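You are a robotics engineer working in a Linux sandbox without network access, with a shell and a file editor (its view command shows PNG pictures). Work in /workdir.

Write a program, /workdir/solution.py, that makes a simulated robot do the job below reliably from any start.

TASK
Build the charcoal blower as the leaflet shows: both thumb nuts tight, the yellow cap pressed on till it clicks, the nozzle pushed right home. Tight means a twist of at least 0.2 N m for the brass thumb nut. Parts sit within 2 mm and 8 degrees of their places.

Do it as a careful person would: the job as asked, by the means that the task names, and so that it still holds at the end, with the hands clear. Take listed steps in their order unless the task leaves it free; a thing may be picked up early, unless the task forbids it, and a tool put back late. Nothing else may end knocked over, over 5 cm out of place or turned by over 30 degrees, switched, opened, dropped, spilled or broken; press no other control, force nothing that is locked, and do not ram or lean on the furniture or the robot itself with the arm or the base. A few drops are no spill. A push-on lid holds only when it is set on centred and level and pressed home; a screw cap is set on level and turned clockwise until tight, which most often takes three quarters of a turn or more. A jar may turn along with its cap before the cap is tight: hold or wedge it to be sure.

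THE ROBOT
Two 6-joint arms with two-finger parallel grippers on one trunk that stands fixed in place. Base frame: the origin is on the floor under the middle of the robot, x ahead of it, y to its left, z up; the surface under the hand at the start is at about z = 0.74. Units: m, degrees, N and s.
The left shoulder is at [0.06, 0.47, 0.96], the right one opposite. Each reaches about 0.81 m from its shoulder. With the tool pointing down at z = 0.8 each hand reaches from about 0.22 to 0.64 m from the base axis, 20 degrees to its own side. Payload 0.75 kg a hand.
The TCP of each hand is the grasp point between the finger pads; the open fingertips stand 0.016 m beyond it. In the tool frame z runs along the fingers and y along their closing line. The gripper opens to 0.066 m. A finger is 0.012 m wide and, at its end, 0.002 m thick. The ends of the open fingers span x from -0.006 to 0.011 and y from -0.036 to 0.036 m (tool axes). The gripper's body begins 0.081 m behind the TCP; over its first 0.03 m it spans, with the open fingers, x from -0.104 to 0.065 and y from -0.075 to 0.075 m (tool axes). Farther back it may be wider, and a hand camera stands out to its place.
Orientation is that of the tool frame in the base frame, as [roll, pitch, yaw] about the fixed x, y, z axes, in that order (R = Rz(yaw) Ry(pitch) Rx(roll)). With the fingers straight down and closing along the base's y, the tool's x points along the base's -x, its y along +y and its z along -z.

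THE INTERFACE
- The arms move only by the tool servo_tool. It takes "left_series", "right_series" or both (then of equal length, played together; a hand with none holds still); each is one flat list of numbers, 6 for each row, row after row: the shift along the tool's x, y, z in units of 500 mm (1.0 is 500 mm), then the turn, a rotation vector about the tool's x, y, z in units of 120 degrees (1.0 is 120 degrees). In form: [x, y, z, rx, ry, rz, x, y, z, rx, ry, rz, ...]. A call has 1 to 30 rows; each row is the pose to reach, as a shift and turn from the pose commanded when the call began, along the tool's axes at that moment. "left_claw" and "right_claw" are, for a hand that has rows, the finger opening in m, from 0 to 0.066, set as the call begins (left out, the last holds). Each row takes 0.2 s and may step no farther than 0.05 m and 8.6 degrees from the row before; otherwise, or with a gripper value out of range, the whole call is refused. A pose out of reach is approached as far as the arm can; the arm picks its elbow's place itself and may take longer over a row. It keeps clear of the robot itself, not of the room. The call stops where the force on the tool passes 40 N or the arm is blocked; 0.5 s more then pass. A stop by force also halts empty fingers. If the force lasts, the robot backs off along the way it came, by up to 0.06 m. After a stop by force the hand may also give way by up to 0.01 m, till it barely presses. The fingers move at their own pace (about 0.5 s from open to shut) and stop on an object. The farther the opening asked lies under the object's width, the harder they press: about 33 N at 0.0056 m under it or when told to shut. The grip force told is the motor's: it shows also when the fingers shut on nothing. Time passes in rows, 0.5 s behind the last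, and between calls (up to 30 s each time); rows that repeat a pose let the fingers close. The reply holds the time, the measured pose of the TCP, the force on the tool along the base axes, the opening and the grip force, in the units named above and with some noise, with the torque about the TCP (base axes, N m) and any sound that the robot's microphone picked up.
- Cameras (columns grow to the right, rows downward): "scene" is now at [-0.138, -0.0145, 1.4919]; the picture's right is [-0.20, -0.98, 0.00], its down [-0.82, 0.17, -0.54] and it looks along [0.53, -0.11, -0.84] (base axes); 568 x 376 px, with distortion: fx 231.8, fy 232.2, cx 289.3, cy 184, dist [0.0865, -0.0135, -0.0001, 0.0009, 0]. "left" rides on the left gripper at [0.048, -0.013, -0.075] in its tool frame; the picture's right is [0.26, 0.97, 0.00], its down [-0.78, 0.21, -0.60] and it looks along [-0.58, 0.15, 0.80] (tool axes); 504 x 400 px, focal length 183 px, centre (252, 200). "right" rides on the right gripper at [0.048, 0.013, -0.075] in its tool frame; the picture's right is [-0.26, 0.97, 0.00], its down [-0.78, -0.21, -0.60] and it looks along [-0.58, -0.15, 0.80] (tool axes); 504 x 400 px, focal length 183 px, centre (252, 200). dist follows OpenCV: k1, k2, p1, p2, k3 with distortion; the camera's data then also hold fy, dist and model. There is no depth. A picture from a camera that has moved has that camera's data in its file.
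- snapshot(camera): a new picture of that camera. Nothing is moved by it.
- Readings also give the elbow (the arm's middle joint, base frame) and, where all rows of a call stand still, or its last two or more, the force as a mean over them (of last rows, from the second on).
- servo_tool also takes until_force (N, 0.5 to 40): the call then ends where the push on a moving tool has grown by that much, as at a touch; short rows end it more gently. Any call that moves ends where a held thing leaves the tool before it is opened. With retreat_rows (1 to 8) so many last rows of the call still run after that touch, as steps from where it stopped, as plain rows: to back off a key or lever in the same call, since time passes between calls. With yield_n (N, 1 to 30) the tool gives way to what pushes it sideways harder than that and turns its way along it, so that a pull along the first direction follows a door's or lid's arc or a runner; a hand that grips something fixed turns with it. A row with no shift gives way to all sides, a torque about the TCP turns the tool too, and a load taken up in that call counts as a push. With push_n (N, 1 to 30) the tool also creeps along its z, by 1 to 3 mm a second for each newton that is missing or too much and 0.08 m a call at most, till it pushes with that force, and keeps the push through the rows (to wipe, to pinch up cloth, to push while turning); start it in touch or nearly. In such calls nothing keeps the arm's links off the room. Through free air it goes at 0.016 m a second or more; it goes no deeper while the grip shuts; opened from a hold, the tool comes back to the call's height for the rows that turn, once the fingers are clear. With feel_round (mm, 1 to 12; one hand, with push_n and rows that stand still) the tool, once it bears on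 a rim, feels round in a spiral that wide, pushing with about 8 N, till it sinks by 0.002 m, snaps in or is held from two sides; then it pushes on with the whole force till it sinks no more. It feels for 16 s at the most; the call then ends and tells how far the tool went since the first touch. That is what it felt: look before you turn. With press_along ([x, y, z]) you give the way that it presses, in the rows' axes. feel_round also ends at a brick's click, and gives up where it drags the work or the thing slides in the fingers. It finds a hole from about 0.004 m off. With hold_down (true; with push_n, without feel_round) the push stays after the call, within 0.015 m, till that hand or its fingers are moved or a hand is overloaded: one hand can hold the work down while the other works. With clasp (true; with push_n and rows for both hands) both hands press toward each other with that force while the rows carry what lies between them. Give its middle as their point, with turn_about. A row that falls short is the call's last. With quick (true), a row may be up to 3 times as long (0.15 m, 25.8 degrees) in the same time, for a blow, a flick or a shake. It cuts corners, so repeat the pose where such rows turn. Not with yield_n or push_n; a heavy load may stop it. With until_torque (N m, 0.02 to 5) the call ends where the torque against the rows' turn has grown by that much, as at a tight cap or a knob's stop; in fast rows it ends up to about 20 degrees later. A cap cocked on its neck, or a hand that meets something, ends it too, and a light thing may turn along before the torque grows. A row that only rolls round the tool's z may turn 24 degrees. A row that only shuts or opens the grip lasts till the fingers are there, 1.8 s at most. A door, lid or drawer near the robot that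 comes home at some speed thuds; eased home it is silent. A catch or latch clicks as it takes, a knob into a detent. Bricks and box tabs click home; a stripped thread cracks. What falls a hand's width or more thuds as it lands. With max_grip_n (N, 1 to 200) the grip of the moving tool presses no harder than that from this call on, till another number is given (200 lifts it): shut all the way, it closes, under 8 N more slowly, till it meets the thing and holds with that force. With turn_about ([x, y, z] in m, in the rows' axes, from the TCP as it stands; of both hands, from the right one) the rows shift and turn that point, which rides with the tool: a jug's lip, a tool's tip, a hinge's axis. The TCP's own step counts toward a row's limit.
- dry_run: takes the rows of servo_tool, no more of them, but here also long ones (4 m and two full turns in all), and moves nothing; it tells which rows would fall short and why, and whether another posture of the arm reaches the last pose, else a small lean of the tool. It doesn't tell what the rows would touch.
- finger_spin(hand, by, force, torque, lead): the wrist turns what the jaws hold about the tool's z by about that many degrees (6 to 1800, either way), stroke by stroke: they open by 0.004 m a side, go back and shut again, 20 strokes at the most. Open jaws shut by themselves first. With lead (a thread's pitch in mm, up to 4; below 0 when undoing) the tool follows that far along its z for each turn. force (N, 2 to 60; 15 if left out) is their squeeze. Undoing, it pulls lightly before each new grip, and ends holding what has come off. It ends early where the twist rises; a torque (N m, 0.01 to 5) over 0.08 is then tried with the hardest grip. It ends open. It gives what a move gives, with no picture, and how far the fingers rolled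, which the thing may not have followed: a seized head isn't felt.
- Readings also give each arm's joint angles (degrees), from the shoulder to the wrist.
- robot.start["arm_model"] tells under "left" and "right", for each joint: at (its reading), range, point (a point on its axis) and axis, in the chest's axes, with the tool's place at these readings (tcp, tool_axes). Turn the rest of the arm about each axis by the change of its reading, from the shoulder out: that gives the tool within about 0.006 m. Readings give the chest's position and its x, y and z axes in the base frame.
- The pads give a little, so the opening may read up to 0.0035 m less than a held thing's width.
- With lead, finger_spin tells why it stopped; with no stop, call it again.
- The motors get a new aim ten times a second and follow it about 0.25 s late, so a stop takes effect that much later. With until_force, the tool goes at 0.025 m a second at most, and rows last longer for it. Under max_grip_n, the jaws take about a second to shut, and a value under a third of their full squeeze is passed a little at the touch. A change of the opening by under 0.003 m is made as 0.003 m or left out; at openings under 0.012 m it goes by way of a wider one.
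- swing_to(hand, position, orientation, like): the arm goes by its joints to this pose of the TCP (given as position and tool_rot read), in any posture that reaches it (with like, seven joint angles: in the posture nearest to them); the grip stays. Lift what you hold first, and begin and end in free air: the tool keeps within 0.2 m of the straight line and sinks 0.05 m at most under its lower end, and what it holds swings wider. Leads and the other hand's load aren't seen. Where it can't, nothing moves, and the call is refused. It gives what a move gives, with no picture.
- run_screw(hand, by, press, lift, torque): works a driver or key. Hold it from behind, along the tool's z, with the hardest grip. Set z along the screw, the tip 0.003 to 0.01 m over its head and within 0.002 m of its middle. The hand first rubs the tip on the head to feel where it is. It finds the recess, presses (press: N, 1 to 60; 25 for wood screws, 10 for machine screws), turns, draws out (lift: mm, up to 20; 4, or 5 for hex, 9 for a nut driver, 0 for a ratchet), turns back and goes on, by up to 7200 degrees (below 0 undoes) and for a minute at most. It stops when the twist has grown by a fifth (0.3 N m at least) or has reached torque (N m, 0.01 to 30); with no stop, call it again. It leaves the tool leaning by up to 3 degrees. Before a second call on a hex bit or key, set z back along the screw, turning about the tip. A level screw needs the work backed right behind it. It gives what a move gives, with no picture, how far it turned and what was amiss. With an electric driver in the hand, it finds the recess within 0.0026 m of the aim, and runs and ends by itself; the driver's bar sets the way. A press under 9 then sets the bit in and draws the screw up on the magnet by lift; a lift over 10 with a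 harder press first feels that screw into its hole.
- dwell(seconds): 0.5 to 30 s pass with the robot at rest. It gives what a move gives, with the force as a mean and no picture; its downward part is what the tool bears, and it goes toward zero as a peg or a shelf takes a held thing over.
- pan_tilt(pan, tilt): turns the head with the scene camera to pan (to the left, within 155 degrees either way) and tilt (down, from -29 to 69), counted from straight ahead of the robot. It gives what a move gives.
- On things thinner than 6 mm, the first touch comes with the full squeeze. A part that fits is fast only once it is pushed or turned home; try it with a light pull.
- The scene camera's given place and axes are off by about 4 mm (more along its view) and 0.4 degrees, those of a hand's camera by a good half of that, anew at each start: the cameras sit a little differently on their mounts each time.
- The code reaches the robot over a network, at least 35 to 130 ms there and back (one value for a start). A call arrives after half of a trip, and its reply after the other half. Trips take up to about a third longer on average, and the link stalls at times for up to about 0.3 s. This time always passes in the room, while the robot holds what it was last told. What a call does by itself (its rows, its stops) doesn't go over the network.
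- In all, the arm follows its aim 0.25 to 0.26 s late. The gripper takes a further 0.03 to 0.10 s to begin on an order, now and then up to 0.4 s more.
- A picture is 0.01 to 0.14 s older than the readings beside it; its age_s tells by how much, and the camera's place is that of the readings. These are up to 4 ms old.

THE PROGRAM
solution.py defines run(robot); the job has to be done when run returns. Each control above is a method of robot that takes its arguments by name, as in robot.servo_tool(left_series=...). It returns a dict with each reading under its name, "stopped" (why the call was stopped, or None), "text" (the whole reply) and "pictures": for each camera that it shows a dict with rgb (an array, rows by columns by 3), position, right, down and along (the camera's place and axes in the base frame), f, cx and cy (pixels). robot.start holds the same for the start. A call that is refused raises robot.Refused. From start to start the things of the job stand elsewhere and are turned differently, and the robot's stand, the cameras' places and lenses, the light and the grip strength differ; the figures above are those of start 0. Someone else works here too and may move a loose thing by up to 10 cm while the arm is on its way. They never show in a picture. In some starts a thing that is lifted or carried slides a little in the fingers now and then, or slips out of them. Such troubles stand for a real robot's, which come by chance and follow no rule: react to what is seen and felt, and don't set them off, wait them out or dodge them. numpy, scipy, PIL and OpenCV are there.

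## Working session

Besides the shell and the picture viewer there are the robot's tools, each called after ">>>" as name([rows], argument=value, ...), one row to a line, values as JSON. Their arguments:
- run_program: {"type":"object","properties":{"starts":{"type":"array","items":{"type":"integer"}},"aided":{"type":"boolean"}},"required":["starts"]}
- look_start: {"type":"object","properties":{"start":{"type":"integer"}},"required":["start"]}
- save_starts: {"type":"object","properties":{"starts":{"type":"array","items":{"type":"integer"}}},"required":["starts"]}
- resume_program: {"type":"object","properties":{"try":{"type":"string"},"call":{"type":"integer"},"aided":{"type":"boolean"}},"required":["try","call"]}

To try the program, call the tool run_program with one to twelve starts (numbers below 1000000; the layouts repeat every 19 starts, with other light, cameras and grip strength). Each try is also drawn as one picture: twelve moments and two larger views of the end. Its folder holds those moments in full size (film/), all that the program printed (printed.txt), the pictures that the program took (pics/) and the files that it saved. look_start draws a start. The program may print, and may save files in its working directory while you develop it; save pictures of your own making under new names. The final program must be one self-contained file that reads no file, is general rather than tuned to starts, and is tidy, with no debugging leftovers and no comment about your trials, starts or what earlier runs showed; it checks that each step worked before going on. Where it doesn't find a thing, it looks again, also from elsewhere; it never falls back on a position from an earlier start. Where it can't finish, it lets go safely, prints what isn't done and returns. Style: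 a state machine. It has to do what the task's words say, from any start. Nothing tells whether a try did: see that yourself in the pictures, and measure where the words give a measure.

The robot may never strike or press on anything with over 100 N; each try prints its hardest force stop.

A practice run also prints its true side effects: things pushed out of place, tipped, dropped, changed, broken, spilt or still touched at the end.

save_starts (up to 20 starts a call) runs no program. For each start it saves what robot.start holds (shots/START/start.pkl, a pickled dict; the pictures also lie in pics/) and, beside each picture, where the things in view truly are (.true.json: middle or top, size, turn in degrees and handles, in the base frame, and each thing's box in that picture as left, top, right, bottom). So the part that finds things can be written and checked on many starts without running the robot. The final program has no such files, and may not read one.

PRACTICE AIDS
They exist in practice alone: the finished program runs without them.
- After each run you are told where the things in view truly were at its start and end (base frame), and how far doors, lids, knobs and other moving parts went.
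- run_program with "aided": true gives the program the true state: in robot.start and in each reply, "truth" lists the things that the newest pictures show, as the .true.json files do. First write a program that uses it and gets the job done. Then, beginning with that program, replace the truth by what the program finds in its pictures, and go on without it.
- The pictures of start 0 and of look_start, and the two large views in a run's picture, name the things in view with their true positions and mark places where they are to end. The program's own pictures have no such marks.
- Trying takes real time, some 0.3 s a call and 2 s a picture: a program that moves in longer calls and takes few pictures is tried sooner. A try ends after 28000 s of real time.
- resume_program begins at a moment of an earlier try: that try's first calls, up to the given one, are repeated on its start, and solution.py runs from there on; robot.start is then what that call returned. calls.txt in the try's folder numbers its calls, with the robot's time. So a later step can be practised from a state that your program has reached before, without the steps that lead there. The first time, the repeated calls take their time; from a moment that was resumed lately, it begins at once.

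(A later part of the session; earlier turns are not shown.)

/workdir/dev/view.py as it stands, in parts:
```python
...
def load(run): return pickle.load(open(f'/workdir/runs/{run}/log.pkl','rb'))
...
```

```bash
cd /workdir/dev; cat > /tmp/an.py <<'E'
import pickle,numpy as np,collections
D=pickle.load(open('/tmp/disc.pkl','rb'))
for d in D:
    d['ok']=d['err']<0.02+0.08*d['dist'] and d['near']==d['name'] or d['err']<0.02
    d['yawok']=abs(d['dyaw'])<15 or d['name'] in('fan','cream gear')
def ev(rule,merit,show=False):
    G=collections.defaultdict(list)
    for d in D:
        if rule(d): G[d['r'],d['i'],d['k']].append(d)
    best=[max(g,key=merit) for g in G.values()]; allp=[d for g in G.values() for d in g]
    bad=[d for d in best if not d['ok']]; by=[d for d in best if d['ok'] and not d['yawok']]
    cnt=collections.Counter((d['r'],d['name']) for d in best if d['ok'] and d['yawok'] and 2<=d['i']<16)
    names=sorted({d['name'] for d in D}); runs=sorted({d['r'] for d in D})
    print('good',len(best)-len(bad),'bad',len(bad),'badyaw',len(by),'losers',collections.Counter((d['name'],d['near']) for d in allp if not d['ok']).most_common(6))
    print('  min views',{n:sorted(cnt[r,n] for r in runs)[:3] for n in names})
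    if show:
        for d in bad+by: print('  ',d['r'],d['i'],d['name'],'<-',d['near'],'%.0f'%(d['nd']*1000),*['%s%.2f'%(k,d[k]) for k in('sup','col','share','cov','apart','whole','dist','ratio')],'el%.0f px%.0f'%(d['elev'],d['px']),'dy%.0f'%d['dyaw'],d['pos'].round(2))
merit=lambda d:d['col']*d['cov']*(0.5+d['sup'])
if __name__=='__main__':
    ev(lambda d:d['share']>=.75 and d['col']>=.75 and d['cov']>=.9 and d['apart']>=.5 and d['sup']>=.3,merit,True)
    for n in sorted({d['name'] for d in D}):
        g=[d for d in D if d['name']==n and d['ok'] and d['yawok'] and d['share']>0.9 and d['dist']<0.4 and d['cov']>0.8]
        print(n,len(g),*['%s %s'%(k,np.percentile([d[k] for d in g],[5,25,50]).round(2)) for k in('sup','col','apart','whole')])
E
python3 /tmp/an.py
```

```text
good 731 bad 57 badyaw 20 losers [(('cap', 'nut'), 155), (('nut', 'cap'), 98), (('nozzle', 'fan'), 14), (('nut', 'fan'), 12), (('fan', 'plate'), 9), (('cap', 'plate'), 6)]
  min views {'bush': [1, 2, 3], 'cap': [2, 4, 4], 'case': [1, 1, 2], 'crank': [1, 2, 2], 'cream gear': [3, 3, 4], 'fan': [1, 1, 2], 'nozzle': [0, 0, 0], 'nut': [8, 9, 9], 'plate': [1, 1, 1], 'red gear': [2, 2, 2]}
   101 2 nozzle <- fan 25 sup0.52 col0.88 share0.99 cov1.00 apart0.93 whole1.00 dist0.59 ratio0.82 el21 px17 dy119 [0.45 0.19]
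   101 3 nut <- fan 73 sup0.70 col0.97 share0.98 cov1.00 apart0.70 whole1.00 dist0.53 ratio0.60 el24 px5 dy0 [0.46 0.27]
   101 7 crank <- nozzle 14 sup0.40 col0.79 share0.84 cov0.91 apart0.59 whole0.58 dist0.31 ratio0.47 el41 px24 dy-143 [ 0.61 -0.34]
   101 9 case <- cream gear 149 sup0.77 col0.96 share1.00 cov1.00 apart0.61 whole1.00 dist0.57 ratio0.82 el21 px39 dy0 [ 0.59 -0.05]
   101 28 nut <- fan 86 sup0.62 col0.87 share1.00 cov1.00 apart0.83 whole0.83 dist0.45 ratio0.44 el17 px5 dy-0 [0.41 0.29]
   102 2 case <- nut 158 sup0.79 col0.98 share0.98 cov1.00 apart0.74 whole1.00 dist0.54 ratio0.93 el21 px39 dy0 [0.59 0.01]
   102 9 case <- nut 156 sup0.75 col0.94 share0.93 cov1.00 apart0.65 whole0.92 dist0.54 ratio0.72 el22 px42 dy0 [0.59 0.01]
   102 9 nut <- cap 20 sup0.54 col0.90 share0.99 cov1.00 apart1.00 whole1.00 dist0.51 ratio0.62 el25 px5 dy0 [ 0.41 -0.11]
   102 10 nozzle <- plate 151 sup0.50 col0.82 share0.83 cov1.00 apart0.80 whole0.50 dist0.53 ratio0.31 el22 px24 dy17 [0.73 0.23]
   102 12 nut <- fan 30 sup0.52 col0.93 share0.99 cov1.00 apart0.56 whole1.00 dist0.35 ratio0.80 el39 px10 dy-0 [0.34 0.18]
   102 13 fan <- plate 3 sup0.33 col0.89 share0.79 cov0.91 apart0.77 whole1.00 dist0.36 ratio0.82 el30 px40 dy7 [0.68 0.37]
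   102 13 cream gear <- crank 43 sup0.37 col0.87 share0.91 cov0.93 apart0.78 whole0.76 dist0.48 ratio0.69 el24 px14 dy-78 [ 0.5  -0.23]
   102 14 cap <- plate 217 sup0.47 col0.99 share0.79 cov1.00 apart0.86 whole0.62 dist0.31 ratio0.64 el43 px7 dy0 [0.57 0.56]
   102 26 nut <- fan 59 sup0.56 col0.96 share0.98 cov1.00 apart0.89 whole1.00 dist0.27 ratio0.92 el27 px9 dy-0 [0.35 0.26]
   103 1 nozzle <- nozzle 156 sup0.57 col0.95 share0.94 cov1.00 apart0.54 whole0.42 dist0.57 ratio0.62 el40 px17 dy-51 [ 0.73 -0.08]
   103 2 nut <- cap 43 sup0.54 col0.98 share0.98 cov1.00 apart1.00 whole1.00 dist0.47 ratio0.89 el28 px5 dy-0 [0.45 0.03]
   103 5 cream gear <- bush 321 sup0.38 col0.76 share1.01 cov1.00 apart0.64 whole0.45 dist0.60 ratio0.39 el22 px8 dy37 [ 0.78 -0.54]
   103 9 nut <- fan 94 sup0.57 col0.98 share1.00 cov1.00 apart0.62 whole1.00 dist0.42 ratio0.92 el31 px8 dy-0 [0.53 0.35]
   103 11 cap <- nut 6 sup0.54 col0.91 share0.77 cov1.00 apart0.82 whole0.65 dist0.29 ratio0.60 el47 px8 dy0 [0.45 0.11]
   104 0 cap <- nut 3 sup0.68 col0.99 share1.01 cov1.00 apart1.00 whole1.00 dist0.36 ratio1.14 el67 px6 dy-0 [0.44 0.2 ]
   104 2 nut <- cap 26 sup0.52 col0.98 share1.01 cov1.00 apart1.00 whole1.00 dist0.52 ratio0.88 el25 px5 dy-0 [0.4  0.13]
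   105 2 case <- crank 154 sup0.76 col0.94 share0.99 cov1.00 apart0.60 whole1.00 dist0.57 ratio0.75 el21 px40 dy0 [ 0.6  -0.02]
   105 7 nut <- plate 301 sup0.61 col0.98 share0.97 cov1.00 apart0.89 whole0.76 dist0.29 ratio0.95 el47 px8 dy-0 [0.57 0.52]
   105 9 case <- crank 151 sup0.70 col0.96 share0.99 cov1.00 apart0.70 whole0.90 dist0.53 ratio0.90 el21 px41 dy0 [ 0.6  -0.03]
   105 10 crank <- nozzle 61 sup0.32 col0.93 share0.96 cov0.92 apart0.72 whole0.89 dist0.44 ratio1.07 el26 px24 dy2 [ 0.64 -0.23]
   106 1 bush <- crank 33 sup0.53 col0.95 share0.98 cov1.00 apart0.86 whole1.00 dist0.34 ratio1.33 el76 px5 dy0 [ 0.41 -0.18]
   106 2 nozzle <- fan 7 sup0.57 col0.89 share0.81 cov1.00 apart0.76 whole0.80 dist0.59 ratio0.54 el21 px17 dy-78 [0.38 0.23]
   106 2 case <- nut 112 sup0.68 col0.96 share1.00 cov1.00 apart0.69 whole0.99 dist0.58 ratio0.94 el20 px37 dy0 [0.59 0.07]
   106 10 crank <- plate 214 sup0.40 col0.88 share0.83 cov1.00 apart0.59 whole0.53 dist0.51 ratio0.53 el23 px21 dy-84 [0.72 0.22]
   106 12 nozzle <- fan 37 sup0.35 col0.76 share0.91 cov1.00 apart0.82 whole0.72 dist0.30 ratio0.56 el44 px39 dy37 [0.36 0.25]
   106 14 cap <- plate 237 sup0.47 col0.99 share0.99 cov1.00 apart0.89 whole0.61 dist0.34 ratio0.60 el39 px7 dy0 [0.57 0.62]
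   107 2 nozzle <- fan 43 sup0.57 col0.79 share0.98 cov1.00 apart0.98 whole1.00 dist0.58 ratio0.69 el21 px17 dy-40 [0.42 0.2 ]
   107 2 case <- nut 143 sup0.73 col0.96 share1.00 cov1.00 apart0.69 whole1.00 dist0.54 ratio0.80 el22 px41 dy0 [ 0.6  -0.01]
   107 3 nut <- fan 74 sup0.59 col0.91 share0.97 cov1.00 apart0.72 whole1.00 dist0.57 ratio0.39 el22 px5 dy-0 [0.45 0.31]
   107 9 case <- nut 141 sup0.76 col0.95 share0.98 cov1.00 apart0.65 whole1.00 dist0.55 ratio0.84 el21 px40 dy0 [ 0.59 -0.  ]
   107 10 nut <- fan 38 sup0.45 col0.97 share1.00 cov1.00 apart0.50 whole1.00 dist0.30 ratio0.91 el43 px12 dy0 [0.45 0.26]
   107 10 nut <- cap 3 sup0.49 col0.98 share0.96 cov1.00 apart1.00 whole1.00 dist0.46 ratio0.75 el27 px5 dy-0 [ 0.51 -0.14]
   107 11 crank <- plate 40 sup0.35 col0.94 share0.92 cov0.99 apart0.53 whole0.59 dist0.30 ratio0.62 el42 px24 dy6 [0.59 0.3 ]
   107 14 cap <- plate 245 sup0.47 col0.97 share0.77 cov1.00 apart0.92 whole0.66 dist0.31 ratio0.52 el44 px7 dy0 [0.57 0.56]
   108 2 cap <- fan 23 sup0.44 col0.88 share0.98 cov0.96 apart0.52 whole1.00 dist0.33 ratio0.87 el41 px9 dy0 [0.41 0.35]
   108 7 nut <- plate 269 sup0.50 col1.00 share1.00 cov0.99 apart0.89 whole0.78 dist0.32 ratio1.02 el42 px8 dy-0 [0.56 0.6 ]
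   108 9 case <- cream gear 135 sup0.75 col0.96 share1.00 cov1.00 apart0.70 whole1.00 dist0.56 ratio0.85 el21 px39 dy0 [0.59 0.04]
   109 2 case <- cap 182 sup0.69 col0.94 share0.99 cov1.00 apart0.66 whole1.00 dist0.57 ratio0.81 el20 px39 dy0 [ 0.6  -0.04]
   109 2 nut <- cap 13 sup0.52 col0.89 share0.99 cov1.00 apart1.00 whole1.00 dist0.51 ratio0.62 el25 px5 dy-0 [ 0.45 -0.1 ]
   109 16 nut <- fan 68 sup0.72 col0.79 share0.98 cov1.00 apart0.81 whole1.00 dist0.47 ratio0.58 el20 px6 dy0 [0.33 0.28]
   109 34 nut <- fan 105 sup0.59 col0.82 share0.98 cov1.00 apart0.89 whole0.81 dist0.45 ratio0.51 el15 px5 dy-0 [0.35 0.31]
   110 6 cap <- nut 2 sup0.52 col0.87 share0.84 cov1.00 apart1.00 whole1.00 dist0.34 ratio0.76 el35 px11 dy0 [0.41 0.08]
   110 9 case <- cap 142 sup0.66 col0.94 share1.00 cov1.00 apart0.65 whole1.00 dist0.57 ratio0.81 el21 px39 dy0 [ 0.59 -0.05]
   110 9 nut <- cap 6 sup0.53 col0.95 share0.94 cov1.00 apart1.00 whole1.00 dist0.47 ratio0.68 el28 px5 dy0 [ 0.45 -0.03]
   111 2 case <- bush 130 sup0.76 col0.96 share0.99 cov1.00 apart0.62 whole1.00 dist0.57 ratio0.89 el20 px38 dy0 [0.59 0.05]
   111 10 nut <- fan 37 sup0.43 col0.97 share0.98 cov1.00 apart0.66 whole1.00 dist0.34 ratio0.86 el39 px10 dy0 [0.49 0.27]
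   111 14 nut <- fan 368 sup0.53 col0.99 share0.98 cov1.00 apart0.88 whole0.68 dist0.34 ratio0.77 el41 px8 dy-0 [0.57 0.61]
   112 2 nut <- fan 75 sup0.66 col0.90 share0.98 cov1.00 apart0.68 whole1.00 dist0.53 ratio0.51 el25 px5 dy0 [0.37 0.16]
   112 3 crank <- fan 32 sup0.38 col0.82 share1.00 cov0.97 apart0.70 whole0.60 dist0.34 ratio0.50 el35 px23 dy42 [0.37 0.08]
   112 3 nozzle <- crank 136 sup0.49 col0.97 share0.91 cov1.00 apart0.82 whole0.53 dist0.52 ratio0.54 el23 px26 dy73 [ 0.73 -0.25]
   112 9 case <- cream gear 141 sup0.72 col0.93 share1.01 cov1.00 apart0.68 whole1.00 dist0.57 ratio0.78 el21 px39 dy0 [ 0.59 -0.06]
   112 9 nut <- cap 5 sup0.54 col0.96 share0.99 cov1.00 apart0.98 whole1.00 dist0.49 ratio0.74 el27 px5 dy-0 [ 0.39 -0.09]
   103 13 plate <- plate 7 sup0.62 col0.96 share0.98 cov0.98 apart0.92 whole1.00 dist0.28 ratio0.79 el38 px80 dy-158 [0.62 0.3 ]
   103 15 plate <- plate 5 sup0.66 col0.97 share0.99 cov0.98 apart0.97 whole0.95 dist0.23 ratio0.79 el51 px84 dy-158 [0.62 0.3 ]
   104 9 plate <- plate 49 sup0.64 col0.96 share0.98 cov0.98 apart0.95 whole0.97 dist0.45 ratio0.76 el28 px53 dy-152 [0.56 0.38]
   104 9 red gear <- red gear 19 sup0.57 col0.98 share1.00 cov1.00 apart1.00 whole1.00 dist0.40 ratio0.84 el34 px13 dy17 [0.39 0.04]
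   105 1 red gear <- red gear 41 sup0.44 col1.00 share1.01 cov1.00 apart1.00 whole1.00 dist0.42 ratio0.94 el62 px13 dy16 [ 0.42 -0.25]
   105 4 plate <- plate 16 sup0.62 col0.96 share1.00 cov0.98 apart0.96 whole0.90 dist0.29 ratio0.83 el43 px56 dy157 [0.57 0.23]
   105 6 plate <- plate 16 sup0.67 col0.96 share0.99 cov0.98 apart0.95 whole1.00 dist0.24 ratio0.69 el49 px86 dy157 [0.57 0.24]
   106 10 red gear <- red gear 3 sup0.53 col0.96 share0.87 cov1.00 apart0.95 whole0.80 dist0.59 ratio0.39 el21 px10 dy-23 [ 0.45 -0.34]
   106 11 plate <- plate 17 sup0.48 col0.92 share0.98 cov0.92 apart0.91 whole0.90 dist0.29 ratio0.79 el42 px66 dy128 [0.55 0.38]
   106 14 plate <- plate 15 sup0.56 col0.90 share0.84 cov0.93 apart0.84 whole0.85 dist0.26 ratio0.69 el48 px65 dy121 [0.56 0.38]
   106 28 red gear <- red gear 3 sup0.61 col0.87 share0.81 cov1.00 apart0.93 whole0.67 dist0.53 ratio0.30 el15 px11 dy37 [ 0.45 -0.34]
   107 13 plate <- plate 2 sup0.59 col0.94 share0.79 cov0.92 apart0.79 whole1.00 dist0.30 ratio0.64 el36 px85 dy-15 [0.62 0.32]
   108 3 red gear <- red gear 20 sup0.42 col0.95 share1.00 cov1.00 apart1.00 whole1.00 dist0.46 ratio0.78 el26 px12 dy-16 [ 0.46 -0.18]
   108 4 plate <- plate 31 sup0.69 col0.97 share0.86 cov0.98 apart0.82 whole0.86 dist0.27 ratio0.69 el44 px64 dy157 [0.55 0.31]
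   109 4 plate <- plate 18 sup0.60 col0.90 share0.76 cov0.93 apart0.78 whole0.68 dist0.30 ratio0.52 el41 px60 dy-124 [0.58 0.32]
   109 6 plate <- plate 22 sup0.65 col0.98 share0.76 cov0.98 apart0.94 whole1.00 dist0.27 ratio0.58 el41 px95 dy-154 [0.58 0.33]
   109 8 plate <- plate 11 sup0.65 col0.95 share0.79 cov0.98 apart0.96 whole1.00 dist0.21 ratio0.70 el58 px96 dy-74 [0.58 0.32]
   110 13 plate <- plate 21 sup0.59 col0.93 share0.99 cov0.96 apart0.91 whole0.96 dist0.30 ratio0.80 el36 px65 dy-156 [0.65 0.27]
   110 15 plate <- plate 21 sup0.71 col0.96 share0.93 cov0.97 apart0.89 whole0.88 dist0.27 ratio0.74 el43 px72 dy-156 [0.65 0.27]
   110 25 plate <- plate 20 sup0.56 col0.88 share0.76 cov0.95 apart0.75 whole0.85 dist0.41 ratio0.44 el11 px44 dy178 [0.65 0.27]
bush 54 sup [0.69 0.77 0.81] col [0.81 0.87 0.95] apart [1. 1. 1.] whole [0.71 1.   1.  ]
cap 63 sup [0.74 0.79 0.82] col [0.95 0.99 0.99] apart [1. 1. 1.] whole [0.78 1.   1.  ]
case 13 sup [0.72 0.77 0.79] col [0.85 0.94 0.95] apart [0.59 0.69 0.75] whole [0.78 0.84 0.87]
crank 37 sup [0.7  0.74 0.81] col [0.75 0.84 0.87] apart [0.97 1.   1.  ] whole [1. 1. 1.]
cream gear 56 sup [0.38 0.65 0.78] col [0.93 0.97 0.99] apart [0.92 0.98 1.  ] whole [0.84 1.   1.  ]
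fan 29 sup [0.59 0.65 0.71] col [0.91 0.94 0.96] apart [0.91 1.   1.  ] whole [0.87 1.   1.  ]
nozzle 25 sup [0.64 0.69 0.73] col [0.55 0.59 0.71] apart [0.98 1.   1.  ] whole [0.89 1.   1.  ]
nut 117 sup [0.72 0.78 0.82] col [0.97 0.99 1.  ] apart [1. 1. 1.] whole [0.73 1.   1.  ]
plate 8 sup [0.76 0.79 0.8 ] col [0.98 0.99 1.  ] apart [0.96 0.98 0.99] whole [0.87 0.92 0.96]
red gear 53 sup [0.53 0.69 0.76] col [0.98 0.99 0.99] apart [0.86 0.96 1.  ] whole [0.84 1.   1.  ]
```

```bash
cd /tmp; cat > an2.py <<'E'
from an import *
for d in D:
    if d['name']=='case' and d['near']!='case' and d['sup']>.6: d['ok']=True
for s,dist,wh in((.62,.45,.75),(.65,.45,.7),(.65,.6,.7),(.55,.45,.75)):
    print(s,dist,wh); ev(lambda d:d['share']>=.75 and d['col']>=.5 and d['cov']>=.9 and d['apart']>=.5 and d['sup']>=s and d['dist']<dist and d['whole']>wh,lambda d:d['sup']*d['cov']*(1+d['col']),s==.62)
E
python3 an2.py | grep -v "plate <- plate"
```

```text
0.62 0.45 0.75
good 537 bad 4 badyaw 7 losers [(('cap', 'nut'), 14), (('nut', 'cap'), 2), (('nut', 'fan'), 1)]
  min views {'bush': [1, 2, 2], 'cap': [1, 3, 4], 'case': [0, 1, 1], 'crank': [1, 1, 1], 'cream gear': [1, 2, 2], 'fan': [0, 0, 1], 'nozzle': [1, 1, 2], 'nut': [6, 6, 6], 'plate': [0, 0, 0], 'red gear': [1, 2, 2]}
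   101 28 nut <- fan 86 sup0.62 col0.87 share1.00 cov1.00 apart0.83 whole0.83 dist0.45 ratio0.44 el17 px5 dy-0 [0.41 0.29]
   104 0 cap <- nut 3 sup0.68 col0.99 share1.01 cov1.00 apart1.00 whole1.00 dist0.36 ratio1.14 el67 px6 dy-0 [0.44 0.2 ]
   105 0 cap <- nut 36 sup0.72 col0.98 share1.00 cov1.00 apart1.00 whole1.00 dist0.44 ratio1.08 el59 px5 dy-0 [0.44 0.09]
   107 0 cap <- nut 4 sup0.69 col0.98 share1.02 cov1.00 apart1.00 whole1.00 dist0.43 ratio1.01 el61 px5 dy-0 [0.43 0.12]
0.65 0.45 0.7
good 539 bad 3 badyaw 5 losers [(('cap', 'nut'), 8)]
  min views {'bush': [1, 2, 2], 'cap': [2, 4, 4], 'case': [0, 1, 1], 'crank': [1, 1, 1], 'cream gear': [1, 1, 2], 'fan': [0, 1, 1], 'nozzle': [1, 1, 1], 'nut': [6, 6, 6], 'plate': [0, 0, 0], 'red gear': [1, 2, 2]}
0.65 0.6 0.7
good 637 bad 4 badyaw 5 losers [(('cap', 'nut'), 8), (('nut', 'fan'), 3)]
  min views {'bush': [1, 2, 2], 'cap': [2, 4, 4], 'case': [2, 2, 3], 'crank': [1, 2, 2], 'cream gear': [1, 1, 2], 'fan': [0, 1, 1], 'nozzle': [1, 1, 1], 'nut': [6, 7, 8], 'plate': [0, 1, 1], 'red gear': [1, 2, 2]}
0.55 0.45 0.75
good 557 bad 7 badyaw 13 losers [(('cap', 'nut'), 42), (('nut', 'cap'), 6), (('nut', 'fan'), 3), (('nut', 'plate'), 1)]
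  min views {'bush': [1, 2, 2], 'cap': [1, 3, 4], 'case': [0, 1, 1], 'crank': [1, 1, 1], 'cream gear': [1, 2, 2], 'fan': [1, 1, 1], 'nozzle': [1, 1, 2], 'nut': [6, 6, 6], 'plate': [0, 0, 0], 'red gear': [1, 2, 2]}
```

```bash
cd /workdir/dev; cat > offs.py <<'E'
"""offs.py RUN.. : the offsets at the last check of each step"""
import sys,glob,re,collections,numpy as np
R=collections.defaultdict(list)
for r in sys.argv[1:]:
  for f in sorted(glob.glob(f'/workdir/runs/{r}*/out.txt')):
    st=None; part=None; prev=None
    for l in open(f):
        w=l.split()
        if len(w)<2: continue
        if w[1]=='==': prev,st=st,w[2]
        elif w[1]=='take': part=w[2]
        elif w[1]=='off' and st=='check':
            v=[float(x) for x in re.findall(r'-?\d+\.\d*',l)]; R[part,prev].append(v)
for k,v in sorted(R.items()):
    v=np.array(v); print(k,len(v),'xy max %.1f'%np.hypot(v[:,0],v[:,1]).max(),'z',np.percentile(v[:,2],[0,50,100]).round(1),'y',np.percentile(v[:,1],[0,100]).round(1),'yaw %.1f'%abs(v[:,3]).max(),'tilt %.1f'%v[:,4].max())
E
python3 offs.py 035 036
```

```text
('bush', 'slide_on') 12 xy max 0.1 z [-0.3  0.3  0.6] y [-0.1  0.1] yaw 0.0 tilt 0.4
('cap', 'enter') 12 xy max 0.4 z [0.2 1.4 3.9] y [-0.2  0.2] yaw 0.0 tilt 0.2
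('cap', 'press') 49 xy max 0.6 z [-0.2  3.7  5. ] y [-0.2  0.4] yaw 0.0 tilt 2.1
('crank', 'slide_on') 12 xy max 0.4 z [0.3 0.8 1. ] y [-0.4  0.2] yaw 2.3 tilt 1.0
('cream', 'slide_on') 12 xy max 0.2 z [-0.5 -0.1  0.2] y [-0.2  0.1] yaw 0.6 tilt 0.6
('fan', 'slide_on') 12 xy max 0.2 z [-0.6 -0.2  0.9] y [-0.2  0.2] yaw 5.0 tilt 0.5
('nozzle', 'push_home') 11 xy max 0.8 z [0.7 0.7 0.9] y [-0.2  0.5] yaw 0.2 tilt 3.1
('nozzle', 'slide_on') 11 xy max 0.7 z [0.2 0.3 0.4] y [-0.1  0.2] yaw 0.3 tilt 2.6
('nut', 'enter') 24 xy max 0.2 z [5.5 6.5 7.8] y [-0.2  0.1] yaw 0.0 tilt 0.4
('nut', 'screw') 24 xy max 0.5 z [0.2 0.7 1.5] y [-0.3  0.4] yaw 0.0 tilt 1.8
('plate', 'slide_on') 12 xy max 0.5 z [0.5 0.8 1.4] y [-0.3  0.2] yaw 0.5 tilt 0.5
('red', 'slide_on') 12 xy max 0.3 z [-0.9 -0.7 -0.5] y [-0.1  0.1] yaw 1.8 tilt 0.4
```

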